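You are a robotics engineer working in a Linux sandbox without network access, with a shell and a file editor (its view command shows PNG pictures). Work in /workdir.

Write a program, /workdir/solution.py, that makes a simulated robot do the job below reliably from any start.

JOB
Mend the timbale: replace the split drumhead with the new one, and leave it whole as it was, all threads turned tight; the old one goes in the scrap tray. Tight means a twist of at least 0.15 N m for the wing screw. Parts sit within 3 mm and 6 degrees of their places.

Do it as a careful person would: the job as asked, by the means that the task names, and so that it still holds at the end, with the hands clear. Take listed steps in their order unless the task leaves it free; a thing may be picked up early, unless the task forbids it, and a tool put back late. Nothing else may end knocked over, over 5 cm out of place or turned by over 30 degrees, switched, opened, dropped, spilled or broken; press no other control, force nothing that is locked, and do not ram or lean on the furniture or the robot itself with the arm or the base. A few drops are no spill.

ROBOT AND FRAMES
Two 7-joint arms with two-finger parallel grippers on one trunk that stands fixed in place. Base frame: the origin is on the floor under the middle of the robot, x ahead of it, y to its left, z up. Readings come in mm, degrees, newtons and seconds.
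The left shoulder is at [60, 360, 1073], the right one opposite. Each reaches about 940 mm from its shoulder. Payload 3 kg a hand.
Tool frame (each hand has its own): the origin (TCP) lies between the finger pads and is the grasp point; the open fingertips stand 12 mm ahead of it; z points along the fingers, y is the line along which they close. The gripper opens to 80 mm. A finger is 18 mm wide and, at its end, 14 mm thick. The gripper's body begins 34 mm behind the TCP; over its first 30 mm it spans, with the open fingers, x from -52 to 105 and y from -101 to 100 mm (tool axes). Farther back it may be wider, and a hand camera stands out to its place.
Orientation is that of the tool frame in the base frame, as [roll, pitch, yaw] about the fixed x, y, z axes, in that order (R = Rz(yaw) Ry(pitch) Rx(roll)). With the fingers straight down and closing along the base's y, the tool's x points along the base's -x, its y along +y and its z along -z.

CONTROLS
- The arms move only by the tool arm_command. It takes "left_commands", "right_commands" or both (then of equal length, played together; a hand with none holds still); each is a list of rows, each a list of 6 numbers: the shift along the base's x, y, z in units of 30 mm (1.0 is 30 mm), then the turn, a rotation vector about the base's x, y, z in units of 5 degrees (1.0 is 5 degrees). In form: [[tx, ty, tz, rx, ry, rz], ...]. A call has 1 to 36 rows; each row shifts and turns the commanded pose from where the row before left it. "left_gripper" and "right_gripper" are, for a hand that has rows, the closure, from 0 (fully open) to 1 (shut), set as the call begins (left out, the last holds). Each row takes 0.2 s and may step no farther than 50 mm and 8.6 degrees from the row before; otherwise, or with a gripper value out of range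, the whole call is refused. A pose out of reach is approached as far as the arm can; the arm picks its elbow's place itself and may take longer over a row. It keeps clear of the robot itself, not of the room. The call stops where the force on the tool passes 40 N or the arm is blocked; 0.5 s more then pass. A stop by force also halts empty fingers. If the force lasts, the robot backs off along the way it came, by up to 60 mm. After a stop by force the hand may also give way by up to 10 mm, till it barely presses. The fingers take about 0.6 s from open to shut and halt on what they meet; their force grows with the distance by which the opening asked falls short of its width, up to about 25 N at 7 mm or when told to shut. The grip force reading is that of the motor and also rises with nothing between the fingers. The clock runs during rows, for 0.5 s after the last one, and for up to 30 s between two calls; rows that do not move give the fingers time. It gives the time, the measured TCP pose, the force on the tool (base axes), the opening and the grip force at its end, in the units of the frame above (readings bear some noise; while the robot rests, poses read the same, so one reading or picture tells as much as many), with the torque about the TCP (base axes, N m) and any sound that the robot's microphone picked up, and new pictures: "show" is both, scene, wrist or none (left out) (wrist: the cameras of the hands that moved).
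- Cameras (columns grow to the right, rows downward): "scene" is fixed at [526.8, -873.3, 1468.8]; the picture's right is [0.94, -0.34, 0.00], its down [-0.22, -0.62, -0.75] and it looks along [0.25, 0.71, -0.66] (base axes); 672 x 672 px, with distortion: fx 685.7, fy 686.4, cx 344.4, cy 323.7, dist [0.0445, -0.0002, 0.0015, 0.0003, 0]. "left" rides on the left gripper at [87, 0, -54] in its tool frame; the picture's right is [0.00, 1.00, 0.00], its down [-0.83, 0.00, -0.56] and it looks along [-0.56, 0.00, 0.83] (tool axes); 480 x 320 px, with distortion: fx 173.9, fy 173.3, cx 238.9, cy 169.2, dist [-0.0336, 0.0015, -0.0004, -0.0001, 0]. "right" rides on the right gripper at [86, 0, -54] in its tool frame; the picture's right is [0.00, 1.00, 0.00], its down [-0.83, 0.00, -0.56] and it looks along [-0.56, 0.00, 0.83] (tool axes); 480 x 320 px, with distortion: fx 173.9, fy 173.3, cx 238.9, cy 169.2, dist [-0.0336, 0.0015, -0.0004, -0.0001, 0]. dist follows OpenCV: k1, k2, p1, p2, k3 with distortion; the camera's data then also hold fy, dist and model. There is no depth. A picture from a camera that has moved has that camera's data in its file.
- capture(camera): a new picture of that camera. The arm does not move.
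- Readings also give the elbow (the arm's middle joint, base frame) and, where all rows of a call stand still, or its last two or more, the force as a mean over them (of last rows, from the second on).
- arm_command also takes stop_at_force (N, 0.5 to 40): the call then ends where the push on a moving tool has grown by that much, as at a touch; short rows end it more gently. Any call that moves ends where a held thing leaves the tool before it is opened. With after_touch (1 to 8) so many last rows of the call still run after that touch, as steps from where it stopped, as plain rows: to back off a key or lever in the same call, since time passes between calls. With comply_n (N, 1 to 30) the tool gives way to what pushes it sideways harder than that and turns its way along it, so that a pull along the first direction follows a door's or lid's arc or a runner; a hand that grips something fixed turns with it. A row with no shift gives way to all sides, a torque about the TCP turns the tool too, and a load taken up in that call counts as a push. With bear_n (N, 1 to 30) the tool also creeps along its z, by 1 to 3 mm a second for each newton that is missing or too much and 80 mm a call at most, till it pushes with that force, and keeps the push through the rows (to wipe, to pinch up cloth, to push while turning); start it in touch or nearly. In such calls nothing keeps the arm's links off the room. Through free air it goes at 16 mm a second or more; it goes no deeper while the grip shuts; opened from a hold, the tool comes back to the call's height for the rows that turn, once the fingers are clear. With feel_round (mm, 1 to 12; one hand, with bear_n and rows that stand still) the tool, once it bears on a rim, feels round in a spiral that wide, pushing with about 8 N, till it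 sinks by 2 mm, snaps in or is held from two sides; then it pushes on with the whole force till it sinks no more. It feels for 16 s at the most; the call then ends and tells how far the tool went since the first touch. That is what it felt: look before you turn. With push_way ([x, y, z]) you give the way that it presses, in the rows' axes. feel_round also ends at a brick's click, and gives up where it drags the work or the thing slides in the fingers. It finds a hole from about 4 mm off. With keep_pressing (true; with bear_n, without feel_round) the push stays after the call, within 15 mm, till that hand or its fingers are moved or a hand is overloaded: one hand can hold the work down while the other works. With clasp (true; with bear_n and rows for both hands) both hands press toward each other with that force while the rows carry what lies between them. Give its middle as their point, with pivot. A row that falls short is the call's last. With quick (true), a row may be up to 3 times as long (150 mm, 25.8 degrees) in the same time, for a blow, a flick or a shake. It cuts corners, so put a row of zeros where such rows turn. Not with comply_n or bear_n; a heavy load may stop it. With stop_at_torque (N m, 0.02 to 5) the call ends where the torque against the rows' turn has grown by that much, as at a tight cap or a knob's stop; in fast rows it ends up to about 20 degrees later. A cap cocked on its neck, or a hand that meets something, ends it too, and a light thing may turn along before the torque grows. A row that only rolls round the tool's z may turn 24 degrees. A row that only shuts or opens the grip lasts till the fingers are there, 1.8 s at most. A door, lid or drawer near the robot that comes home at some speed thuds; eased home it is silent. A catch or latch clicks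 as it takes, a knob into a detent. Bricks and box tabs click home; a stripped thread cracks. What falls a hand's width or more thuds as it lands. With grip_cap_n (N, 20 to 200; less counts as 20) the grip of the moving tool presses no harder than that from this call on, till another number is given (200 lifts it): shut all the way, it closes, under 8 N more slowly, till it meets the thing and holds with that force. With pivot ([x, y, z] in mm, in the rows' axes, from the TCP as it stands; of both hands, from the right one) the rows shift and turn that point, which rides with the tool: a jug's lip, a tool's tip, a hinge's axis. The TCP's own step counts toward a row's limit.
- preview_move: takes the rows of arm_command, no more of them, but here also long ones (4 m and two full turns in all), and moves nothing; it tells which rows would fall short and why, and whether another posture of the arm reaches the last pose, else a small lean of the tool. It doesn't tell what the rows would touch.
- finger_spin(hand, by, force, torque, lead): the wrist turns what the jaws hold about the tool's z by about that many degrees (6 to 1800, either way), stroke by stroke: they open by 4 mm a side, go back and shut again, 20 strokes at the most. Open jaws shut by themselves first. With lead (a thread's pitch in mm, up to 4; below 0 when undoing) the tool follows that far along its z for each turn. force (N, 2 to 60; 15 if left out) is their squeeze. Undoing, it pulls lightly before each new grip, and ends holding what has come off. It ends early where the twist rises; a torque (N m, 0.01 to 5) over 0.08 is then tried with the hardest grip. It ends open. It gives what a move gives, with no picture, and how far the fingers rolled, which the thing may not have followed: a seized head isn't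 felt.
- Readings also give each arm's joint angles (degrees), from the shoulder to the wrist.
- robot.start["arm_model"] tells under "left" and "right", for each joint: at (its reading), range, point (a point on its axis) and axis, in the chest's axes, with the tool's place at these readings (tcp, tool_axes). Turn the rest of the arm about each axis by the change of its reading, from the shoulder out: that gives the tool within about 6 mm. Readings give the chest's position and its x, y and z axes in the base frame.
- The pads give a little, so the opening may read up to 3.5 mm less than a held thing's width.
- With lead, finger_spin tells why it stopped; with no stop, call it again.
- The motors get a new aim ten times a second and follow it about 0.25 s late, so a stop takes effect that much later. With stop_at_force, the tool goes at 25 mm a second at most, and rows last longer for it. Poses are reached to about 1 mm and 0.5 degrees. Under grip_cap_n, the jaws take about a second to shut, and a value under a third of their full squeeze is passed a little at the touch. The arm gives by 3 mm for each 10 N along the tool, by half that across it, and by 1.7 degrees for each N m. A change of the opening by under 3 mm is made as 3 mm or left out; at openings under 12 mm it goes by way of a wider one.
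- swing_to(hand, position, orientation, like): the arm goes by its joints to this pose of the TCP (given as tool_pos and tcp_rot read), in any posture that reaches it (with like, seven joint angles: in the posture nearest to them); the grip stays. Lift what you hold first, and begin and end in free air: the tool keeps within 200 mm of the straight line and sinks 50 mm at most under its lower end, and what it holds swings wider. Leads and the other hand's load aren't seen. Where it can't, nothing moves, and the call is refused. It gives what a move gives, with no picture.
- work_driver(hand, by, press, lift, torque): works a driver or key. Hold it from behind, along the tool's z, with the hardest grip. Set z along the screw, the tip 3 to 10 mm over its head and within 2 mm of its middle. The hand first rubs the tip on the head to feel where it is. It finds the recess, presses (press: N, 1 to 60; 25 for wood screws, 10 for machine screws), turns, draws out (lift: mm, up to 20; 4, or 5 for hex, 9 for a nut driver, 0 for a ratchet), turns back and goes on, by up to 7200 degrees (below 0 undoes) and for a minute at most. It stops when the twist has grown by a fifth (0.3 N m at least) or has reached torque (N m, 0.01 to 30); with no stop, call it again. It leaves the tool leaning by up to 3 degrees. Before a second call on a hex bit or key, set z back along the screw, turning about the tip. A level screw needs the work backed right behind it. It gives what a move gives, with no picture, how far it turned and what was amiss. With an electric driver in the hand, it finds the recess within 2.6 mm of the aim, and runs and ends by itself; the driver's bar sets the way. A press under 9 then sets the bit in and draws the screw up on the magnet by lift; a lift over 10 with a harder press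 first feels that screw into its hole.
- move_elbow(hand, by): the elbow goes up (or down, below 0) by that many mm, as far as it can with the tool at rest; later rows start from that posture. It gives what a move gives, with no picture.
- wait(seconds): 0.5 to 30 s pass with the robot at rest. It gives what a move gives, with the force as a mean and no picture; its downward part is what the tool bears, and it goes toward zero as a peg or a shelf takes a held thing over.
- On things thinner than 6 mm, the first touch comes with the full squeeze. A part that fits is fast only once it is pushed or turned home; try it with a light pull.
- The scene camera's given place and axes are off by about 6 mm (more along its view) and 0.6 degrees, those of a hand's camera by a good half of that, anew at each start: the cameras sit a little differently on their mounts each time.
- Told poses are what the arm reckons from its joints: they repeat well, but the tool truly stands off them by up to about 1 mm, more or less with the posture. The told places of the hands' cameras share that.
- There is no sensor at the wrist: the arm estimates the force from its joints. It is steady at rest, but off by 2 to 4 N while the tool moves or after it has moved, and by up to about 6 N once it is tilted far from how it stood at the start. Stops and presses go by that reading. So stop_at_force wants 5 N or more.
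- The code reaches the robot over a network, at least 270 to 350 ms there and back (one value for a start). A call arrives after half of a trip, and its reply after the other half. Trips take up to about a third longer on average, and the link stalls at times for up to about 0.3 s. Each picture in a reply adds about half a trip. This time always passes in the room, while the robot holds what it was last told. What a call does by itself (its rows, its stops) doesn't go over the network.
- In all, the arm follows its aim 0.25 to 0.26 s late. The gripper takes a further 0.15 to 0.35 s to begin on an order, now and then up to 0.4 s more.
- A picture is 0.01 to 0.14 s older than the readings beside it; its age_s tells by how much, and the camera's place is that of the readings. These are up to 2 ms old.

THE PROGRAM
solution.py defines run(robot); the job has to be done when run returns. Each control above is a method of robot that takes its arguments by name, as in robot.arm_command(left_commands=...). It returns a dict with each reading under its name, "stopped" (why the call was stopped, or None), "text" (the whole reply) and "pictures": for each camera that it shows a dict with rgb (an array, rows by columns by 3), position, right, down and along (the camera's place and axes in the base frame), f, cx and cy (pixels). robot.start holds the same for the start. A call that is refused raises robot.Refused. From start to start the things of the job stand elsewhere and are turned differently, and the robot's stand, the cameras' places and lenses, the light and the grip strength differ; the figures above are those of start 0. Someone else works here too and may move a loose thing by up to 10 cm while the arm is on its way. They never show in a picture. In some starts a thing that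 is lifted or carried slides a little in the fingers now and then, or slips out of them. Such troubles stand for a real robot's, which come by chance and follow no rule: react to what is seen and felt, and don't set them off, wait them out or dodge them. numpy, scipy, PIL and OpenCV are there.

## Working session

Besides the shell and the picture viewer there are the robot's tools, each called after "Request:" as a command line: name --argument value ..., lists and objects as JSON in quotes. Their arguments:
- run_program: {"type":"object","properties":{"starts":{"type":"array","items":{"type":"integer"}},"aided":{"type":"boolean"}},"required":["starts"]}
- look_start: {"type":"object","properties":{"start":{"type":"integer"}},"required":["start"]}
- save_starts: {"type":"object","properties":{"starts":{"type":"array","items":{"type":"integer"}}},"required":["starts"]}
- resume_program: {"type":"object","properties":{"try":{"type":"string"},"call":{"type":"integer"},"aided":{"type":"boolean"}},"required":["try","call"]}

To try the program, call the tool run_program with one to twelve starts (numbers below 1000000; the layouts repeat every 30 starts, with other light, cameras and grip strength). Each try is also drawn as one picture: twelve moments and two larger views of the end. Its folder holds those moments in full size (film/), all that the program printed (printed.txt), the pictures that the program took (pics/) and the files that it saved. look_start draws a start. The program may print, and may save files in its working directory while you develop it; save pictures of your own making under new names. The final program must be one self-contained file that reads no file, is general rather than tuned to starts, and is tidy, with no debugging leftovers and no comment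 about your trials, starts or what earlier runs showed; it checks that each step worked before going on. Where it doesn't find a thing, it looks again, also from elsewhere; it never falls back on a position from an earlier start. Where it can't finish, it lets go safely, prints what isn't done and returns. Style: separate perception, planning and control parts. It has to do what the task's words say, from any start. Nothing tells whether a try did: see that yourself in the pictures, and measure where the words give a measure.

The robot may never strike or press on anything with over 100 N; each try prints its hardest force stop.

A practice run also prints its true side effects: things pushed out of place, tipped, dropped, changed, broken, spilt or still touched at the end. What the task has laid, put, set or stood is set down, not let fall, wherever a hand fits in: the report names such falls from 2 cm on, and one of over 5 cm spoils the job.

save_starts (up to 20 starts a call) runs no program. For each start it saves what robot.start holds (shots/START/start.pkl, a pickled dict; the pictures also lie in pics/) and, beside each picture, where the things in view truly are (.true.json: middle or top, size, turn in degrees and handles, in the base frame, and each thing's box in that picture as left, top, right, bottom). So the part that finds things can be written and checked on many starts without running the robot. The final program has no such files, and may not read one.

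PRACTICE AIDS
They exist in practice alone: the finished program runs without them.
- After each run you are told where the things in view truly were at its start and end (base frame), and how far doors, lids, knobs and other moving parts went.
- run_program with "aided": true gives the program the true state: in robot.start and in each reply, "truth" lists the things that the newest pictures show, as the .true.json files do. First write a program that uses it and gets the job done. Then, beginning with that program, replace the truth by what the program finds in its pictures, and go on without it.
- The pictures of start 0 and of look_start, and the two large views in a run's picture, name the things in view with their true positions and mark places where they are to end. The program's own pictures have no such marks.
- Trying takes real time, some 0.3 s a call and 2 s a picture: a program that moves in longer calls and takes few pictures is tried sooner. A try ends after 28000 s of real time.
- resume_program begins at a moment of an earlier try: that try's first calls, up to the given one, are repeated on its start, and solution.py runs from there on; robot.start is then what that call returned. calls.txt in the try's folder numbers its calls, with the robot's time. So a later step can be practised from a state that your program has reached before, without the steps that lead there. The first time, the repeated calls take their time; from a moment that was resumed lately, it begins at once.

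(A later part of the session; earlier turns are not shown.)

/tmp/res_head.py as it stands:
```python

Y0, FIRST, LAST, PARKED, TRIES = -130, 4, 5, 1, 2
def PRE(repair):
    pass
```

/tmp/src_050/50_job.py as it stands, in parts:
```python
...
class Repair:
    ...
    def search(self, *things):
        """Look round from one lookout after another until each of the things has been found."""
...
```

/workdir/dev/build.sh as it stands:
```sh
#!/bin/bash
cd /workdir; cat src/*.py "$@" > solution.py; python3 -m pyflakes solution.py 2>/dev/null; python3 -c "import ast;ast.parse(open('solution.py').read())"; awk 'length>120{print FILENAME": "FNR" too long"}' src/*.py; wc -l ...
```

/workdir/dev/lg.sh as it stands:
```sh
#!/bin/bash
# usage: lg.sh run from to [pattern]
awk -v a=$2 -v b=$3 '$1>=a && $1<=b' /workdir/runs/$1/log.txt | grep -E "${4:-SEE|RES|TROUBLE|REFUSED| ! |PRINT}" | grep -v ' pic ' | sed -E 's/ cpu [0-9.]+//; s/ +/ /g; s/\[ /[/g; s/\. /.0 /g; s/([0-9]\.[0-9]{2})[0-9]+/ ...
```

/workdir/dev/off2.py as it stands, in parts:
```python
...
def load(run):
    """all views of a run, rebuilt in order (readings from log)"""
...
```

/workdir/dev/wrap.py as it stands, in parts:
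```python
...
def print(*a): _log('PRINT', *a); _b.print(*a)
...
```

```bash
cd /workdir; W=175 dev/lg.sh 050_start140 200 600 'hoop|TROUBLE|back_out' | grep -vE 'survey|swing|go_home' | sed -E 's/ q \[[^]]*\]//'
```

```text
 200 621.9 .0 set_hoop_down>carry>advance l [721.8,-51.6,940.5] [179.5,-0.4,170.5] o 1.9 F [0.2,-0.5,-2.6] Tz -0.13 DR [1.3 -0.6 -0.6]
 201 625.7 .0 set_hoop_down>carry>advance l [665.2,235.0,941.0] [-178.9,0.2,170.3] o 1.9 F [-0.1,-1.2,-1.3] Tz -0.02 DR [0.1 -0.7 -1.4]
 202 628.3 .0 set_hoop_down>carry>advance l [664.3,234.8,824.2] [-178.6,-0.1,170.9] o 1.9 F [-1.2,-1.6,-0.5] Tz -0.03 DR [-0.1 -0.7 -1.2]
 203 631.4 .0 set_hoop_down>feel>advance l [664.2,234.9,801.9] [-178.6,-0.1,170.4] o 1.9 F [0.1,-0.8,2.5] Tz 0.04 DR [-0.2 -0.8 -0.7]
 204 632.9 .0 park_hoop>set_hoop_down>jaws l [664.3,234.9,802.0] [-178.6,-0.1,170.4] o 23.7 F [0.2,-0.8,3.8] Tz 0.07 DR [-0.3 -0.8 -0.8]
 205 634.8 .0 park_hoop>set_hoop_down>move l [664.3,234.8,861.5] [-178.6,-0.1,170.3] o 23.7 F [0.1,-1.4,-1.8] Tz -0.27 DR [-0.3 -0.7 -0.3]
 211 644.0 SEE locate_hoop [650.0 153.4 778.4] yaw -1.1 tilt 1.0 
 334 937.6 SEE locate_hoop [649.7 153.4 778.2] yaw -1.1 tilt 1.0 
 335 947.6 .0 refit_hoop>lift_hoop>move l [663.9,233.2,861.3] [179.4,-0.9,170.3] o 24.1 F [-0.9,-1.2,0.8] Tz -0.05 DR [0.8 0.5 3.5]
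 336 949.1 .0 refit_hoop>lift_hoop>advance l [664.0,232.6,822.8] [179.4,-1.0,169.7] o 24.1 F [0.5,0.7,1.5] Tz -0.04 DR [1.1 0.9 3.0 ]
 337 950.9 .0 refit_hoop>lift_hoop>advance l [664.5,233.0,801.9] [179.9,-1.0,170.2] o 24.1 F [0.9,0.0,2.4] Tz -0.05 DR [0.8 0.8 3.3]
 338 952.4 .0 refit_hoop>lift_hoop>jaws l [664.6,233.1,801.9] [179.9,-1.1,170.3] o 1.9 F [1.0,-0.4,1.8] Tz 0.06 DR [0.7 0.7 3.3]
 339 954.6 .0 refit_hoop>lift_hoop><genexpr>>feel>advance l [664.3,233.5,825.5] [179.5,-0.7,169.8] o 1.9 F [0.0,0.3,-3.5] Tz -0.16 DR [0.7 0.2 4.0 ]
 340 956.3 .0 refit_hoop>lift_hoop><genexpr>>feel>advance l [664.3,233.3,839.2] [179.7,-0.7,169.8] o 1.9 F [0.1,0.1,-2.6] Tz 0.02 DR [0.6 -0.2 3.0 ]
 341 958.0 .0 refit_hoop>lift_hoop><genexpr>>feel>advance l [664.5,232.8,851.8] [179.7,-0.7,169.8] o 1.9 F [-0.1,-0.3,-3.7] Tz -0.26 DR [0.4 -0.0 3.5]
 342 960.2 .0 set_hoop_down>carry>advance l [665.2,232.4,941.1] [179.9,-1.2,169.8] o 1.9 F [0.2,-0.2,-2.4] Tz -0.09 DR [-0.3 0.4 2.7]
 343 964.9 .0 set_hoop_down>carry>advance l [721.5,-51.4,942.0] [-178.7,0.1,170.2] o 1.9 F [-0.6,-0.7,-0.8] Tz -0.02 DR [0.1 0.3 1.1]
 344 966.9 .0 set_hoop_down>carry>advance l [722.0,-51.9,876.7] [-178.7,0.1,170.2] o 1.9 F [1.1,0.2,-0.4] Tz 0.07 DR [-0.1 0.8 1.8]
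 345 970.0 .0 set_hoop_down>feel>advance l [722.9,-51.1,859.6] [-178.8,-0.1,170.6] o 1.9 F [-0.3,0.7,5.5] Tz 0.02 DR [-1.1 0.4 -2.5]
 345 970.0 TROUBLE the hoop does not go down level refit_hoop>set_hoop_down>_trouble
 346 971.9 .0 back_out l [721.0,-52.0,872.9] [-179.0,0.4,170.4] o 2.2 F [1.6,-1.0,-2.7] Tz 0.13 DR [-0.1 0.5 1.3]
 347 974.8 .0 back_out l [722.0,-51.0,941.6] [-178.4,-0.1,170.1] o 1.9 F [0.1,-0.4,-1.8] Tz 0.0 DR [-0.6 0.1 1.7]
 348 979.6 .0 back_out l [666.0,233.1,942.6] [-180.0,-1.1,169.7] o 1.9 F [-0.3,-1.9,-0.6] Tz 0.0 DR [-1.4 -0.6 0.2]
 349 982.6 .0 back_out l [665.0,233.2,851.0] [179.6,-0.7,169.8] o 1.9 F [-0.1,-1.4,-1.0] Tz -0.06 DR [-1.9 -1.0 1.0 ]
 350 984.1 .0 back_out l [664.2,232.7,839.8] [179.6,-0.7,169.8] o 1.9 F [-0.7,1.2,0.2] Tz 0.04 DR [-1.8 -0.4 0.4]
 351 985.7 .0 back_out l [663.8,233.5,824.6] [179.6,-0.7,169.8] o 1.9 F [0.2,-0.5,-0.5] Tz -0.07 DR [-1.3 -0.4 1.3]
 352 987.8 .0 back_out l [665.4,232.9,803.9] [-179.8,-1.3,170.2] o 1.9 F [-0.6,-0.3,2.9] Tz 0.01 DR [-2.1 -0.2 -0.7]
 353 989.3 .0 back_out>jaws l [664.4,233.2,801.8] [-179.8,-1.3,170.2] o 23.7 F [-0.2,0.2,3.5] Tz 0.1 DR [-1.1 -0.5 1.4]
 354 991.4 .0 back_out l [663.8,232.1,822.8] [179.2,-1.2,169.7] o 23.7 F [-0.5,-0.3,0.1] Tz -0.11 DR [-0.9 0.0 1.4]
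 355 994.2 .0 back_out l [663.8,233.0,862.1] [179.2,-0.6,170.2] o 23.7 F [-0.7,0.3,-0.8] Tz -0.1 DR [-0.8 0.2 0.6]
 356 996.3 .0 back_out>rise>move l [663.3,233.0,1020.2] [-179.7,0.0,170.2] o 23.7 F [0.2,-1.7,-0.6] Tz -0.04 DR [-0.3 0.2 0.4]
 375 1047.8 .0 clear_foot>stand_screw_up>move l [568.7,63.2,863.0] [-180.0,12.1,-119.0] o 55.9 F [-0.9,-0.5,1.7] Tz -0.13 DR [-1.0 -2.1 -0.1]
 376 1050.4 .0 clear_foot>stand_screw_up>advance l [567.1,62.8,818.3] [180.0,12.1,-119.8] o 55.9 F [-0.2,-1.0,3.0] Tz 0.05 DR [-0.6 -1.6 -0.0 ]
 377 1052.0 .0 clear_foot>stand_screw_up>jaws l [567.0,63.0,818.5] [180.0,12.1,-119.7] o 29.2 F [-0.2,-0.8,3.2] Tz 0.06 DR [-0.5 -1.8 -0.2]
 378 1058.5 .0 clear_foot>stand_screw_up>follow l [581.3,89.4,820.1] [-179.7,-31.6,-119.6] o 29.2 F [-0.9,0.5,2.8] Tz 0.14 DR [-0.6 -1.7 -0.4]
 379 1059.8 .0 clear_foot>stand_screw_up>jaws l [581.3,89.4,820.3] [-179.7,-31.6,-119.6] o 40.3 F [-0.7,0.4,2.9] Tz 0.13 DR [-0.6 -1.7 -0.6]
 380 1062.1 .0 stand_screw_up>rise>move l [581.2,89.5,1019.6] [179.8,0.0,-119.5] o 40.3 F [0.5,1.0,0.7] Tz -0.02 DR [-0.5 -1.8 -0.2]
 386 1072.0 SEE locate_hoop [649.7 151.2 778.3] yaw -1.6 tilt 1.0 
 410 1137.1 SEE locate_hoop [649.7 151.3 778.1] yaw -1.6 tilt 1.1 
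 411 1146.9 .0 refit_hoop>lift_hoop>move l [664.6,230.7,863.1] [-180.0,-0.6,169.5] o 24.1 F [-1.0,-1.5,1.8] Tz 0.06 DR [1.0 -2.1 0.5]
 412 1148.4 .0 refit_hoop>lift_hoop>advance l [665.1,230.9,821.8] [179.9,-1.1,169.6] o 24.1 F [0.4,-1.2,0.4] Tz -0.02 DR [0.9 -2.3 0.6]
 413 1150.1 .0 refit_hoop>lift_hoop>advance l [664.9,230.3,801.3] [179.5,-1.1,169.0] o 24.1 F [-0.6,0.8,2.6] Tz -0.09 DR [1.0 -1.9 1.3]
 414 1151.4 .0 refit_hoop>lift_hoop>jaws l [665.0,230.4,801.4] [179.5,-1.1,169.2] o 1.9 F [-0.2,0.6,3.2] Tz -0.06 DR [0.9 -2.0 1.2]
 415 1153.7 .0 refit_hoop>lift_hoop><genexpr>>feel>advance l [664.8,229.9,826.1] [179.5,-1.2,169.2] o 1.9 F [-0.6,-1.3,-2.9] Tz -0.1 DR [1.0 -1.2 1.1]
 416 1155.2 .0 refit_hoop>lift_hoop><genexpr>>feel>advance l [664.5,230.5,838.3] [179.9,-1.2,169.7] o 1.9 F [-0.3,-1.0,-3.3] Tz -0.15 DR [1.5 -1.0 0.7]
 417 1156.9 .0 refit_hoop>lift_hoop><genexpr>>feel>advance l [665.4,231.3,851.5] [-179.9,-0.7,169.2] o 1.9 F [-0.8,-0.2,-1.6] Tz -0.08 DR [1.0 -1.6 1.2
 418 1159.2 .0 set_hoop_down>carry>advance l [665.8,231.2,940.6] [-179.9,-0.7,169.2] o 1.9 F [-1.6,-0.6,-2.4] Tz -0.1 DR [0.6 -1.5 1.0 ]
 419 1163.8 .0 set_hoop_down>carry>advance l [722.1,-50.9,941.0] [-178.9,-0.1,170.4] o 1.9 F [-0.4,-0.6,-0.4] Tz -0.08 DR [0.5 -1.3 0.3]
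 420 1165.7 .0 set_hoop_down>carry>advance l [721.6,-51.6,877.7] [-178.9,-0.1,170.4] o 1.9 F [-0.3,-0.4,1.0] Tz 0.05 DR [0.9 -0.4 -0.0 ]
 421 1169.1 .0 set_hoop_down>feel>advance l [722.0,-50.4,859.8] [-178.3,0.1,170.3] o 1.9 F [-0.9,-1.3,6.9] Tz 0.04 DR [0.9 -0.7 -4.4]
 421 1169.1 TROUBLE the hoop does not go down level refit_hoop>set_hoop_down>_trouble
 422 1171.1 .0 back_out l [721.0,-51.1,872.2] [-179.4,0.2,170.1] o 1.9 F [1.2,-1.0,-3.2] Tz -0.07 DR [1.5 -1.2 1.1]
 423 1173.9 .0 back_out l [721.7,-50.6,941.5] [-178.5,-0.2,170.6] o 1.9 F [-1.1,-0.4,-2.8] Tz -0.12 DR [1.9 -1.5 0.6]
 424 1178.9 .0 back_out l [666.4,230.6,942.3] [-179.9,-0.8,169.4] o 1.9 F [1.2,-2.1,-1.2] Tz -0.04 DR [1.3 -0.9 -1.1]
 425 1181.7 .0 back_out l [665.1,231.6,850.6] [-179.7,-0.8,169.0] o 1.9 F [-0.3,-1.3,-1.1] Tz 0.06 DR [1.6 -1.2 -0.2]
 426 1183.5 .0 back_out l [664.6,230.6,838.3] [179.6,-0.8,169.5] o 1.9 F [-0.6,-0.9,0.7] Tz 0.03 DR [1.5 -1.3 -0.2]
 427 1185.2 .0 back_out l [664.6,229.5,826.0] [179.7,-1.3,169.5] o 1.9 F [0.5,0.4,0.1] Tz -0.08 DR [1.7 -0.9 -0.1]
 428 1187.5 .0 back_out l [666.0,230.5,804.0] [179.8,-1.6,168.9] o 1.9 F [-1.4,-1.3,5.6] Tz -0.02 DR [0.7 -1.0 -2.7]
 429 1189.4 .0 back_out>jaws l [665.9,230.6,804.1] [179.9,-1.4,168.9] o 23.7 F [-0.1,-0.9,1.3] Tz 0.01 DR [0.8 -1.1 -2.8]
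 430 1191.3 .0 back_out l [663.9,231.1,819.9] [179.4,-0.9,169.5] o 23.7 F [-1.7,-1.1,-0.4] Tz -0.12 DR [2.0 -1.3 -0.9]
 431 1194.2 .0 back_out l [665.5,230.7,862.2] [179.9,-0.8,169.5] o 23.7 F [0.5,0.1,-1.1] Tz -0.06 DR [1.1 -1.3 -0.0 ]
 432 1196.2 .0 back_out>rise>move l [665.5,230.7,1020.6] [179.9,0.0,169.5] o 23.7 F [1.8,0.3,0.1] Tz -0.07 DR [1.1 -1.3 -0.6]
 451 1246.2 .0 clear_foot>stand_screw_up>move l [569.7,63.9,863.3] [-179.9,11.8,-111.2] o 55.9 F [1.1,-0.6,2.0] Tz 0.03 DR [2.5 0.1 -0.2]
 452 1248.8 .0 clear_foot>stand_screw_up>advance l [570.2,65.6,818.0] [179.8,12.3,-112.0] o 55.9 F [0.3,-1.2,3.3] Tz 0.17 DR [3.0 -1.5 0.0 ]
 453 1250.5 .0 clear_foot>stand_screw_up>jaws l [570.4,65.5,818.3] [179.9,12.3,-112.0] o 28.9 F [0.9,-1.2,3.3] Tz 0.17 DR [2.8 -1.4 -0.3]
 454 1257.4 .0 clear_foot>stand_screw_up>follow l [582.7,93.6,824.8] [179.7,-37.6,-111.4] o 28.9 F [-0.5,0.2,3.2] Tz 0.16 DR [2.4 -0.7 -0.7]
 455 1258.6 .0 clear_foot>stand_screw_up>jaws l [582.6,93.6,824.7] [179.8,-38.1,-111.5] o 40.0 F [-1.8,-0.4,2.4] Tz 0.11 DR [2.5 -0.7 -0.6]
 456 1261.0 .0 stand_screw_up>rise>move l [582.0,94.3,1019.5] [-179.6,0.3,-111.6] o 40.0 F [0.0,-0.3,0.2] Tz -0.11 DR [3.1 -1.4 -0.1]
 462 1271.1 SEE locate_hoop [648.7 148.0 778.1] yaw -2.0 tilt 1.0 
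 486 1336.5 SEE locate_hoop [648.8 148.0 778.1] yaw -2.0 tilt 0.9 
 487 1345.5 .0 refit_hoop>lift_hoop>move l [665.5,226.0,862.9] [-180.0,-0.8,169.7] o 24.1 F [-0.2,-2.2,2.3] Tz 0.04 DR [4.6 -0.9 0.5]
 488 1347.0 .0 refit_hoop>lift_hoop>advance l [663.8,228.0,822.5] [-180.0,-0.9,168.5] o 24.1 F [-0.8,-0.1,1.0] Tz 0.01 DR [5.3 -1.5 -0.1]
 489 1348.8 .0 refit_hoop>lift_hoop>advance l [665.1,227.5,801.1] [179.5,-1.0,169.0] o 24.1 F [-0.2,-2.4,2.5] Tz -0.08 DR [4.8 -1.6 0.6]
 490 1350.2 .0 refit_hoop>lift_hoop>jaws l [665.3,227.6,801.3] [179.5,-0.9,169.1] o 1.9 F [0.6,-2.1,2.7] Tz 0.04 DR [4.6 -1.7 0.4]
 491 1352.5 .0 refit_hoop>lift_hoop><genexpr>>feel>advance l [664.4,227.4,825.6] [179.8,-0.9,168.9] o 1.9 F [-0.9,-0.1,-3.3] Tz -0.1 DR [4.7 -1.7 0.6]
 492 1354.2 .0 refit_hoop>lift_hoop><genexpr>>feel>advance l [664.1,228.0,838.2] [179.8,-1.0,169.0] o 1.9 F [-2.0,-0.8,-3.9] Tz -0.16 DR [5.2 -2.3 0.3]
 493 1355.8 .0 refit_hoop>lift_hoop><genexpr>>feel>advance l [664.9,227.3,851.7] [179.8,-1.0,169.0] o 1.9 F [-0.5,-1.1,-2.8] Tz -0.04 DR [4.8 -2.2 0.4]
 494 1358.1 .0 set_hoop_down>carry>advance l [664.8,227.3,940.4] [179.8,-1.0,169.0] o 1.9 F [-1.1,0.2,-1.7] Tz -0.09 DR [4.9 -2.2 0.4]
 495 1362.2 .0 set_hoop_down>carry>advance l [721.8,-50.0,939.9] [-178.5,0.0,170.3] o 1.9 F [-0.7,-0.7,-2.5] Tz 0.02 DR [5.4 -2.3 0.9]
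 496 1364.2 .0 set_hoop_down>carry>advance l [722.4,-50.4,878.4] [-178.8,-0.1,169.8] o 1.9 F [0.6,-0.7,-0.5] Tz -0.03 DR [5.2 -1.9 -0.2]
 497 1367.5 .0 set_hoop_down>feel>advance l [722.8,-50.3,859.3] [-178.5,0.2,170.1] o 1.9 F [0.5,1.5,5.0] Tz -0.21 DR [4.7 -1.7 -4.1]
 498 1369.8 .0 refit_hoop>set_hoop_down>jaws l [722.5,-50.0,859.7] [-178.6,0.2,170.2] o 23.7 F [-0.8,0.7,1.7] Tz -0.11 DR [5.0 -2.0 -4.5]
 499 1371.7 .0 refit_hoop>set_hoop_down>move l [722.4,-50.5,915.3] [-178.6,0.2,170.2] o 23.7 F [0.5,-0.8,0.3] Tz -0.08 DR [5.1 -1.5 -0.1]
 505 1381.4 SEE locate_hoop [707.3 -130.9 833.6] yaw -1.3 tilt 1.8 
 505 1381.4 TROUBLE the hoop does not sit level on the head refit_hoop>_trouble
 506 1387.6 .0 back_out>rise>move l [708.2,-129.6,1019.7] [174.8,-5.8,5.2] o 79.9 F [0.1,0.4,-0.4] Tz -0.02 DR [4.2 -1.9 0.6]
 542 1479.2 SEE locate_hoop [707.2 -130.8 833.8] yaw -1.3 tilt 1.8 
 543 1488.5 .0 refit_hoop>lift_hoop>move l [721.6,-50.8,919.7] [178.2,-0.2,169.8] o 24.4 F [-1.2,-2.5,1.4] Tz -0.1 DR [5.7 -0.1 3.5]
 544 1490.0 .0 refit_hoop>lift_hoop>advance l [721.4,-51.8,880.5] [178.3,-0.2,169.8] o 24.4 F [0.0,0.4,0.3] Tz -0.03 DR [5.8 -0.1 3.0 ]
 545 1492.0 .0 refit_hoop>lift_hoop>advance l [722.2,-51.4,859.0] [178.3,-0.2,169.8] o 24.4 F [0.0,-1.1,2.8] Tz -0.04 DR [5.2 -0.5 3.9]
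 546 1493.5 .0 refit_hoop>lift_hoop>jaws l [722.3,-51.2,858.9] [177.8,-0.2,169.8] o 1.9 F [-0.6,0.1,1.4] Tz -0.09 DR [5.1 -0.7 4.0 ]
 547 1495.5 ! refit_hoop>lift_hoop><genexpr>>feel>advance l [721.7,-52.0,881.9] [178.2,0.3,169.8] o 0.0 F [-1.2,-0.6,-0.2] Tz -0.15 stopped in row 7 
 547 1495.5 TROUBLE the left hand met something in its way refit_hoop>lift_hoop><genexpr>>feel>advance>_check_arrival>_trouble
 548 1497.3 .0 refit_hoop>lift_hoop><genexpr>>feel>advance l [721.9,-52.2,895.9] [178.1,-0.1,169.8] o 0.0 F [0.3,0.5,0.3] Tz -0.1 DR [4.5 -0.2 6.0 ]
 549 1499.0 .0 refit_hoop>lift_hoop><genexpr>>feel>advance l [721.4,-52.0,909.7] [178.2,-0.1,169.8] o 0.0 F [0.4,-0.4,-1.0] Tz 0.0 DR [4.6 -0.0 6.2]
 550 1500.5 .0 set_hoop_down>carry>advance l [721.3,-51.5,944.3] [178.2,-0.2,169.8] o 0.0 F [-0.7,0.2,0.0] Tz -0.17 DR [4.7 -0.5 6.6]
 550 1500.5 TROUBLE the hoop slipped out of the fingers refit_hoop>set_hoop_down>carry>_trouble
 551 1501.9 .0 back_out>jaws l [721.6,-51.3,944.8] [178.2,-0.2,169.8] o 35.9 F [-0.1,-0.3,0.5] Tz -0.15 DR [4.4 -0.7 6.1]
 552 1503.5 .0 back_out>rise>move l [721.3,-51.3,1019.8] [-179.8,0.4,169.8] o 35.9 F [-0.2,0.7,1.8] Tz -0.01 DR [4.7 -0.7 6.3]
 588 1591.5 SEE locate_hoop [706.4 -131.5 831.4] yaw -1.5 tilt 0.7 
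 589 1600.8 .0 refit_hoop>lift_hoop>move l [721.8,-51.8,916.0] [179.6,-0.5,169.7] o 24.1 F [-1.1,-1.1,1.7] Tz -0.09 DR [2.9 0.4 5.3]
 590 1602.4 .0 refit_hoop>lift_hoop>advance l [721.6,-52.1,875.7] [179.6,-0.9,169.5] o 24.1 F [0.3,-1.2,1.4] Tz -0.05 DR [2.8 0.4 4.9]
 591 1604.3 .0 refit_hoop>lift_hoop>advance l [721.3,-52.0,854.6] [179.6,-0.5,169.5] o 24.1 F [-1.7,-0.6,1.8] Tz -0.04 DR [3.0 0.4 5.7]
 592 1605.8 .0 refit_hoop>lift_hoop>jaws l [721.6,-51.6,854.8] [179.6,-0.5,169.6] o 1.9 F [2.0,1.3,1.6] Tz 0.07 DR [2.7 -0.0 5.5]
 593 1608.1 .0 refit_hoop>lift_hoop><genexpr>>feel>advance l [721.4,-52.5,879.1] [179.1,-0.7,169.3] o 2.2 F [-2.0,-1.9,-4.6] Tz -0.16 DR [2.8 0.4 5.8
 594 1609.9 .0 refit_hoop>lift_hoop><genexpr>>feel>advance l [721.5,-51.8,892.7] [-179.4,-0.5,169.2] o 1.9 F [-1.1,-0.3,-2.1] Tz -0.12 DR [2.8 0.1 4.
 595 1611.6 .0 refit_hoop>lift_hoop><genexpr>>feel>advance l [721.1,-52.3,904.1] [179.4,-0.6,169.8] o 1.9 F [0.0,-1.5,-1.8] Tz -0.03 DR [3.2 0.4 5.7]
 596 1613.0 .0 set_hoop_down>carry>advance l [721.0,-52.1,941.0] [179.4,-0.6,169.8] o 1.9 F [-0.9,-2.0,-3.1] Tz -0.21 DR [3.3 0.2 5.1]
 597 1614.1 .0 set_hoop_down>carry>advance l [721.3,-50.3,940.3] [-178.8,-0.2,170.3] o 1.9 F [-0.2,0.2,-0.7] Tz -0.02 DR [3.4 -0.0 5.2]
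 598 1616.0 .0 set_hoop_down>carry>advance l [721.8,-50.0,876.7] [-178.7,0.2,170.3] o 1.9 F [-0.3,-1.5,0.1] Tz 0.13 DR [3.0 -0.5 5.8]
 599 1619.0 .0 set_hoop_down>feel>advance l [721.4,-50.6,857.2] [-178.5,-0.1,170.1] o 1.9 F [0.5,0.4,3.8] Tz 0.0 DR [3.0 -0.4 4.0 ]
 600 1620.5 .0 refit_hoop>set_hoop_down>jaws l [721.7,-50.7,856.2] [-178.5,-0.1,170.2] o 23.7 F [0.6,-0.1,1.6] Tz 0.05 DR [2.7 -0.3 5.0 ]
```

```bash
cd /workdir; W=175 dev/lg.sh 050_start140 356 600 'SEE locate_(screw|shell)'; grep ' pic ' runs/050_start140/log.txt | awk '$1>=296 && $1<=545 {printf "%s:%s ", $1, $5}'; cat dev/off.py | head -40
```

```text
 362 1007.8 SEE locate_screw [720.5 218.2 785.7] yaw 153.2 tilt 0.0 
 368 1024.1 SEE locate_screw [581.1 224.7 780.7] yaw 155.0 tilt 0.0 
 374 1040.0 SEE locate_screw [577.0 80.1 790.0 ] yaw 152.3 tilt 43.4 
 392 1090.9 SEE locate_screw [579.1 84.4 780.9] yaw 151.2 tilt 0.0 
 398 1107.0 SEE locate_screw [717.4 76.6 785.7] yaw 132.4 tilt 0.0 
 404 1120.9 SEE locate_shell [708.2 -130.5 838.9] yaw -0.8 tilt 0.0 
 438 1206.8 SEE locate_screw [721.6 217.7 785.3] yaw 150.0 tilt 40.5 
 444 1222.6 SEE locate_screw [583.1 224.0 780.9] yaw 154.8 tilt 0.0 
 450 1238.3 SEE locate_screw [578.6 83.9 784.5] yaw 156.0 tilt 49.8 
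 468 1290.5 SEE locate_screw [577.7 81.5 780.8] yaw 157.9 tilt 0.0 
 474 1306.3 SEE locate_screw [717.3 76.0 785.5] yaw 130.3 tilt 7.1 
 480 1320.2 SEE locate_shell [708.2 -129.8 838.9] yaw -1.0 tilt 0.0 
 512 1402.6 SEE locate_screw [778.1 -62.8 843.6] yaw 151.5 tilt 42.2 
 518 1418.0 SEE locate_screw [638.1 -58.4 838.9] yaw 150.3 tilt 0.0 
 524 1433.7 SEE locate_screw [636.0 -198.3 838.6] yaw 158.5 tilt 0.0 
 530 1449.3 SEE locate_screw [777.5 -203.1 841.0 ] yaw 139.2 tilt 46.6 
 536 1463.2 SEE locate_shell [707.1 -130.1 838.9] yaw -1.6 tilt 0.0 
 558 1514.0 SEE locate_screw [778.7 -62.3 840.5] yaw 150.3 tilt 45.9 
 564 1529.4 SEE locate_screw [637.3 -58.9 838.8] yaw 150.5 tilt 0.0 
 570 1544.9 SEE locate_screw [636.1 -199.0 838.6] yaw 158.6 tilt 0.0 
 576 1561.6 SEE locate_screw [776.2 -203.1 839.9] yaw 139.3 tilt 46.0 
 582 1575.9 SEE locate_shell [707.9 -130.4 838.9] yaw -0.6 tilt 0.0 
296:47 298:48 300:49 302:50 304:51 306:52 308:53 310:54 312:55 314:56 316:57 318:58 320:59 322:60 324:61 326:62 328:63 330:64 332:65 334:66 358:67 360:68 362:69 364:70 366:71 368:72 370:73 372:74 374:75 382:76 384:77 386:78 388:79 390:80 392:81 394:82 396:83 398:84 400:85 402:86 404:87 406:88 408:89 410:90 434:91 436:92 438:93 440:94 442:95 444:96 446:97 448:98 450:99 458:100 460:101 462:102 464:103 466:104 468:105 470:106 472:107 474:108 476:109 478:110 480:111 482:112 484:113 486:114 501:115 503:116 505:117 508:118 510:119 512:120 514:121 516:122 518:123 520:124 522:125 524:126 526:127 528:128 530:129 532:130 534:131 536:132 538:133 540:134 542:135 import pickle, glob, sys, os, time
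import numpy as np
from PIL import Image
src = ''.join(open(f).read() for f in sorted(glob.glob('/workdir/src/*.py')))
exec(compile(src, 'src', 'exec'), globals())
def rd(f): return pickle.load(open(f, 'rb'))
def tool_of(d, h): return Pose(d[h+'_tool_pos'], Rotation.from_euler('xyz', d[h+'_tcp_rot'], degrees=True).as_matrix())
def mkview(f, cams=None, h=None):
    d = rd(f); h = h or list(d['pictures'])[0]
    v = (cams[h] if cams else HandCamera()).view(d['pictures'][h], tool_of(d, h), d[h+'_opening']); v.rgb = d['pictures'][h]['rgb']; v.d = d; v.h = h
    return v
def cams_for(run):
    s = int(run.split('start')[-1]); C = {h: HandCamera() for h in ('left', 'right')}
    for h in C: mkview(f'/workdir/shots/{s%30}/start.pkl', C, h) if s < 30 else None
    for f in sorted(glob.glob(f'{run}/*.pkl'))[:24]:
        d = rd(f)
        if 'pictures' in d and list(d['pictures'])[0] in C: mkview(f, C)
    return C
def truth(v, name): return [t for t in v.d.get('truth', []) if t['name'] == name]
def tile(v, pts, k=4, box=None, margin=12, size=None, extra=None):
    uv = v.project(pts) if len(pts) and np.shape(pts)[-1] == 3 else np.array(pts)
    if box is None:
        lo = np.maximum(0, uv.min(0) - margin).astype(int); hi = np.minimum([480, 320], uv.max(0) + margin).astype(int)
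        if size: c = (lo + hi)//2; lo = np.clip(c - size//2, 0, [480 - size, 320 - size]); hi = lo + size
    else: lo, hi = np.array(box[:2]), np.array(box[2:])
    im = cv2.resize(v.rgb[lo[1]:hi[1], lo[0]:hi[0]], None, fx=k, fy=k, interpolation=cv2.INTER_CUBIC)
    for P, col in ((uv, (0, 255, 0)), (extra, (255, 0, 255))):
        if P is None: continue
        if np.shape(P)[-1] == 3: P = v.project(P)
        for u in (P - lo + .5)*k:
            if np.all(np.abs(u) < 5000): cv2.circle(im, (int(u[0]), int(u[1])), 1, col, -1)
    return im
def sheet(tiles, cols, out='/tmp/a.png'):
    w = max(t.shape[1] for t in tiles); h = max(t.shape[0] for t in tiles); W = np.zeros((h*((len(tiles)+cols-1)//cols), w*cols, 3), np.uint8)
    for i, t in enumerate(tiles): W[i//cols*h:i//cols*h+t.shape[0], i%cols*w:i%cols*w+t.shape[1]] = t
    Image.fromarray(W).save(out)
np.set_printoptions(precision=2, suppress=True, linewidth=200)
```

```bash
cd /workdir; cat dev/off2.py; python3 - <<'E'
import pickle,cv2,numpy as np
from PIL import Image
def im(n):
    d=pickle.load(open(f'/workdir/runs/050_start140/v{n:03d}.pkl','rb'))
    p=list(d['pictures'].values())[0]
    return cv2.imdecode(p['rgb'],cv2.IMREAD_COLOR)
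ns=[64,65,66,88,89,90,115,116,117]
T=[cv2.resize(im(n)[40:300,60:420],None,fx=1.5,fy=1.5,interpolation=cv2.INTER_CUBIC) for n in ns]
W=np.vstack([np.hstack(T[i:i+3]) for i in range(0,9,3)])
Image.fromarray(W).save('/tmp/a.png')
E
```

```text
exec(open('/workdir/dev/off.py').read())
import re
def load(run):
    """all views of a run, rebuilt in order (readings from log)"""
    D=f'/workdir/runs/{run}'; C={h:HandCamera() for h in ('left','right')}; out={}
    def dec(p): return dict(p, rgb=cv2.imdecode(p['rgb'],1) if p['rgb'].ndim<3 else p['rgb'])
    d=rd(D+'/v000.pkl'); last={}
    for h in C:
        last[h]=(tool_of(d,h),d[h+'_opening']); h in d['pictures'] and C[h].view(dec(d['pictures'][h]),*last[h])
    for l in open(D+'/log.txt'):
        m=re.match(r'\s*(\d+)\s+([\d.]+) [.!] \S+ ([lr]) (\[.*?\]) (\[.*?\]) o (\S+)',l)
        if m:
            h={'l':'left','r':'right'}[m[3]]; last[h]=(Pose(eval(m[4]),Rotation.from_euler('xyz',eval(m[5]),degrees=True).as_matrix()),float(m[6]))
        m=re.match(r'\s*(\d+)\s+([\d.]+) \. pic (\d+) (\w+) (\S+)',l)
        if m:
            d=rd(D+f'/v{int(m[3]):03d}.pkl'); h=m[4]; p=dec(d['pictures'][h]); v=C[h].view(p,*last[h]); v.rgb=p['rgb']; v.d=d; v.h=h; v.call=int(m[1]); v.where=m[5]; out[int(m[3])]=v
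    return out
def surveys(V,word='reach_wing'):
    K=[k for k in V if word in V[k].where and 'measure' not in V[k].where]; return [[V[k] for k in K[i:i+3]] for i in range(0,len(K)-2,3)]
def true_screw(v,p): return min(truth(v,'wing screw'),key=lambda t:gap(t['centre'],p))
```

View /tmp/a.png

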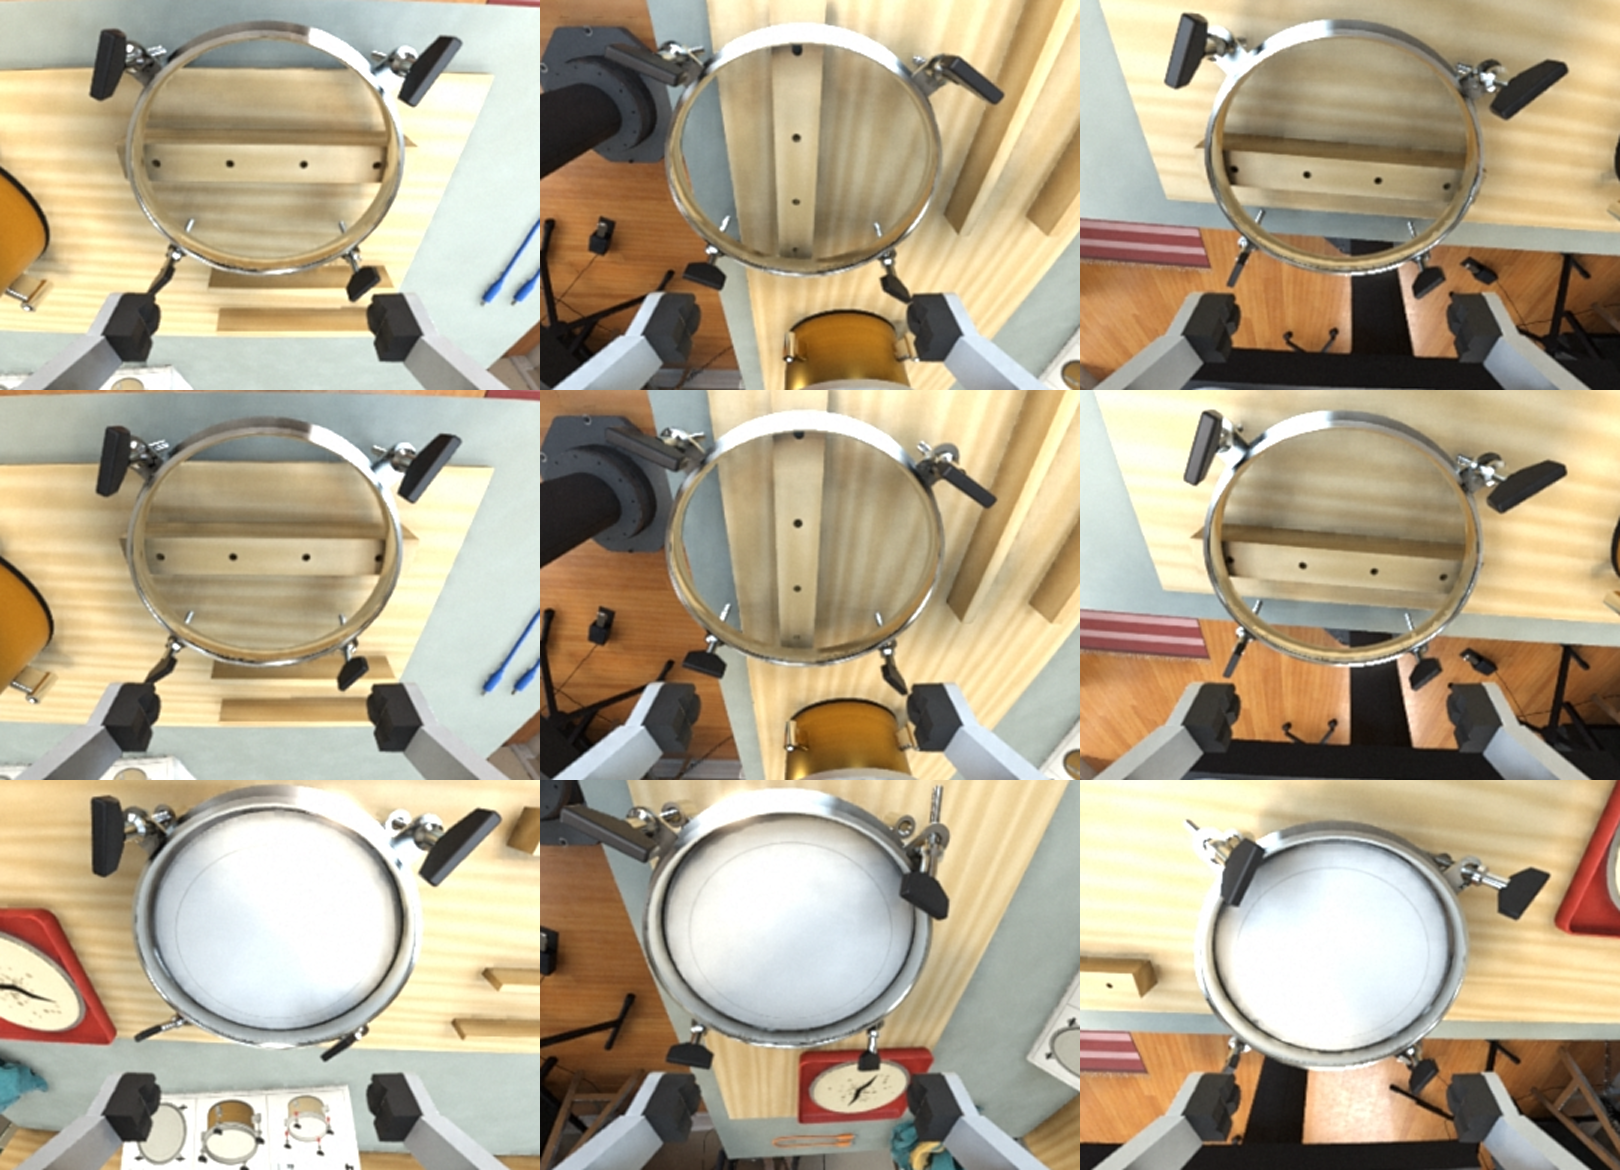

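```bash
cd /workdir; cat dev/res.sh; cat dev/res_body.py; python3 - <<'E'
import re,glob,numpy as np
for f in sorted(glob.glob('/workdir/runs/0[345][045]_start1*/log.txt')):
    L=open(f).read().split('\n'); shell=head=None; wait=None
    for l in L:
        m=re.search(r'SEE locate_(\w+) \[(.*?)\] yaw (\S+) tilt (\S+)',l)
        if m:
            p=np.array(m[2].split(),float)
            if m[1]=='shell': shell=p
            if m[1]=='head': head=p; hs=head-shell if shell is not None else None
            if m[1]=='hoop' and wait: print(wait,'hoop-shell',np.round(p-shell,1),'tilt',m[4]); wait=None
        m=re.match(r'\s*(\d+)\s+[\d.]+ ([.!]) (\S+) ([lr]) (\[.*?\]) (\[.*?\]) o (\S+) F (\[.*?\])',l)
        if m and 'refit_hoop>set_hoop_down>feel' in m[3]:
            if wait: print(wait)
            t=np.array(eval(m[5]))-shell
            wait=f"{f.split('/')[-2]} head-shell {np.round(hs,1)} tool-shell {np.round(t,1)} Fz {eval(m[8])[2]}"
E
```

```text
#!/bin/bash
# res.sh Y0 FIRST LAST PARKED [TRIES] [PRE code]
cd /workdir
printf "\nY0, FIRST, LAST, PARKED, TRIES = $1, $2, $3, $4, ${5:-4}\ndef PRE(repair):\n    ${6:-pass}\n" > /tmp/res_head.py
dev/build.sh /tmp/res_head.py dev/res_body.py dev/wrap.py

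_old_view = Hand._view
Hand._view = lambda s, r: _old_view(s, r) if s.name in (r.get('pictures') or {}) else None
def run(robot):
    repair = Repair(robot)
    for hand in repair.hands:
        hand.readings.pop('stopped', None)
        hand.asked_opening = 0 if hand.opening < 12 else hand.opening
    repair.board = 749.0
    repair.hoop.pose = Pose([651, Y0 + 285, 779]) if PARKED else Pose([710, Y0, 832])
    repair.shell.pose = Pose([710, Y0, 839]) if PARKED else None
    repair.old_head.pose = Pose([710, Y0, 830])
    repair.new_head.pose = Pose([825, Y0 + 320, 779]); repair.rails = Pose(repair.new_head.pose.p)
    repair.tray.pose = Pose([820, Y0 - 325, 771]); repair.rack.pose = Pose([645, Y0 + 285, 779])
    if FIRST > 1: repair.to_undo = []
    PRE(repair)
    for hand in repair.hands:
        hand.back_out(); hand.go_home(); hand.jaws(80); hand.look(); hand.look()
    repair.measure(repair.hoop)
    for name, step in repair.steps()[FIRST:LAST]:
        try: insist(robot, repair.hands, step, TRIES)
        except (Trouble, robot.Refused) as t: print('FAILED', name, t); break
    else: print('OK')
    for hand in repair.hands: hand.go_home()
034_start100 head-shell [-0.5  0.1 -8.1] tool-shell [13.2 80.2 17. ] Fz 3.8 hoop-shell [-0.2  0.2 -6.6] tilt 0.4
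034_start101 head-shell [ 1.3  0.3 -8.8] tool-shell [11.6 80.5 16.8] Fz 1.3 hoop-shell [-0.7  0.2 -6.9] tilt 0.2
034_start102 head-shell [-0.5  0.4 -8.4] tool-shell [13.3 80.3 16.5] Fz -0.4 hoop-shell [ 1.4 -0.1 -6.9] tilt 0.5
034_start103 head-shell [-0.7  0.5 -8.9] tool-shell [12.5 80.  17.3] Fz -2.5 hoop-shell [ 0.1 -1.  -7.7] tilt 0.4
034_start104 head-shell [ 0.2 -0.1 -8.1] tool-shell [13.6 80.1 15.7] Fz 1.2 hoop-shell [ 0.1 -0.3 -6.2] tilt 0.3
034_start105 head-shell [-0.5  0.1 -9.3] tool-shell [12.4 80.4 15.9] Fz -2.1 hoop-shell [ 0.9 -0.6 -7.6] tilt 0.6
034_start106 head-shell [-0.3 -0.1 -9.1] tool-shell [12.2 80.1 16.4] Fz 1.1 hoop-shell [-1.2  0.3 -6.9] tilt 0.4
034_start107 head-shell [-0.6  0.5 -9.1] tool-shell [12.1 80.9 16.8] Fz 1.2 hoop-shell [ 0.2  1.1 -7. ] tilt 0.5
034_start108 head-shell [ 0.1  0.5 -9.1] tool-shell [13.3 79.1 18. ] Fz -0.2 hoop-shell [-1.4 -1.  -7.2] tilt 0.3
034_start109 head-shell [ 0.8  0.6 -9.6] tool-shell [13.5 80.1 16.3] Fz -1.7 hoop-shell [ 0.9 -0.8 -8.2] tilt 0.4
035_start110 head-shell [ 0.9 -0.6 -8.3] tool-shell [12.8 79.7 17.6] Fz 4.0 hoop-shell [ 0.4 -0.8 -6.3] tilt 0.5
035_start111 head-shell [-0.7  0.  -7.9] tool-shell [12.4 80.2 17.4] Fz -1.4 hoop-shell [-0.1  0.1 -6.9] tilt 1.7
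035_start113 head-shell [-0.2  0.2 -8.5] tool-shell [14.6 80.2 16.8] Fz 0.3 hoop-shell [-0.6 -0.4 -7. ] tilt 0.5
035_start114 head-shell [-0.8  0.4 -9.9] tool-shell [12.2 80.  17.7] Fz -2.3 hoop-shell [-0.8 -0.7 -8. ] tilt 0.5
035_start115 head-shell [ -0.3   0.1 -11. ] tool-shell [12.5 79.1 17.3] Fz -1.4 hoop-shell [-0.4 -0.1 -8.5] tilt 0.6
035_start117 head-shell [-0.4  0.6 -7.6] tool-shell [14.  79.7 17.3] Fz -2.9 hoop-shell [ 0.3  0.2 -5.8] tilt 0.5
035_start118 head-shell [-1.9  0.5 -8.9] tool-shell [12.8 80.6 17.5] Fz 0.6 hoop-shell [-2.  -0.9 -7.3] tilt 1.2
035_start119 head-shell [-0.1  0.1 -8.7] tool-shell [11.1 80.3 17. ] Fz 0.2 hoop-shell [ 0.9 -0.7 -7.6] tilt 0.8
045_start120 head-shell [ 0.9 -0.1 -9.8] tool-shell [12.4 80.1 16.9] Fz 0.5 hoop-shell [-0.2 -0.9 -8.1] tilt 0.3
045_start121 head-shell [ 0.2 -0.6 -6.7] tool-shell [12.8 79.9 17.2] Fz -1.2 hoop-shell [-0.7 -0.6 -7.8] tilt 0.3
045_start122 head-shell [ 0.   0.4 -8.2] tool-shell [12.  80.5 16.6] Fz -1.6 hoop-shell [ 0.4 -0.7 -6.4] tilt 0.3
045_start123 head-shell [-0.7 -0.2 -8. ] tool-shell [11.1 81.3 18. ] Fz 1.7 hoop-shell [-0.1 -0.4 -7. ] tilt 0.5
045_start124 head-shell [-0.1  0.5 -8.5] tool-shell [11.1 80.3 18.2] Fz 1.8 hoop-shell [-0.6  0.4 -6.6] tilt 0.6
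045_start125 head-shell [-1.5  0.9 -8.4] tool-shell [11.8 80.5 16.6] Fz -0.4 hoop-shell [-0.7  0.4 -6.3] tilt 0.3
045_start126 head-shell [ 0.2 -0.4 -8.1] tool-shell [13.5 80.4 17.5] Fz 0.6 hoop-shell [-0.1  0.7 -6.3] tilt 0.2
045_start127 head-shell [-0.7  0.1 -7.9] tool-shell [13.4 80.3 17.6] Fz 2.4 hoop-shell [ 0.   0.6 -6. ] tilt 0.4
045_start128 head-shell [ 0.5 -0.4 -8.7] tool-shell [12.5 80.9 16.6] Fz 0.1 hoop-shell [-0.5  0.2 -6.8] tilt 0.2
045_start129 head-shell [-0.8  0.  -8.6] tool-shell [14.1 79.2 17.2] Fz 1.4 hoop-shell [ 0.  -1.9 -6.9] tilt 0.3
050_start130 head-shell [  1.    0.6 -10.5] tool-shell [14.4 80.6 16.2] Fz -1.3 hoop-shell [ 0.   0.6 -8.3] tilt 1.0
050_start131 head-shell [-1.1  0.2 -9.4] tool-shell [12.3 79.9 16.7] Fz -0.1 hoop-shell [ 0.4 -0.1 -7.7] tilt 0.4
050_start132 head-shell [ 0.5  0.7 -9.9] tool-shell [12.5 80.5 17.7] Fz 0.8 hoop-shell [-0.5 -0.4 -7.6] tilt 0.6
050_start133 head-shell [-0.3 -0.1 -9.6] tool-shell [12.6 80.  16.9] Fz 1.4 hoop-shell [-0.6 -0.6 -7.7] tilt 0.4
050_start134 head-shell [ -1.   -0.3 -10.1] tool-shell [12.8 80.6 15.8] Fz -0.6 hoop-shell [ 0.8  0.4 -8. ] tilt 0.2
050_start135 head-shell [-0.4  0.7 -9.4] tool-shell [11.9 80.1 16.4] Fz -2.1 hoop-shell [-0.3  0.4 -7.1] tilt 0.5
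050_start136 head-shell [ 0.5  0.2 -8.6] tool-shell [13.1 79.9 18.6] Fz 1.3 hoop-shell [-0.8  0.3 -4.5] tilt 1.2
050_start137 head-shell [-1.4  0.  -7.7] tool-shell [12.4 80.5 16.1] Fz -0.7 hoop-shell [ 0.6 -0.2 -6.1] tilt 1.1
050_start138 head-shell [-1.  -0.5 -9.3] tool-shell [11.4 80.  17.3] Fz -2.0 hoop-shell [-0.5  0.1 -7.2] tilt 0.5
050_start139 head-shell [ 0.3  0.2 -9. ] tool-shell [13.2 80.6 17.3] Fz 0.7 hoop-shell [-0.8 -0.2 -6.9] tilt 0.2
050_start140 head-shell [ 0.5  1.1 -8.6] tool-shell [14.7 80.2 20.7] Fz 5.5 hoop-shell [-58.5 282.5 -60.6] tilt 1.0
050_start140 head-shell [ 0.5  1.1 -8.6] tool-shell [13.8 80.1 20.9] Fz 6.9 hoop-shell [-59.5 278.5 -60.8] tilt 1.0
050_start140 head-shell [ 0.5  1.1 -8.6] tool-shell [14.6 79.5 20.4] Fz 5.0 hoop-shell [-0.9 -1.1 -5.3] tilt 1.8
050_start140 head-shell [ 0.5  1.1 -8.6] tool-shell [13.5 79.8 18.3] Fz 3.8 hoop-shell [-0.9 -1.7 -7.2] tilt 0.4
050_start141 head-shell [ -0.8   0.4 -11.3] tool-shell [13.7 80.4 16.4] Fz -2.4 hoop-shell [-0.1  0.6 -9.1] tilt 0.3
```

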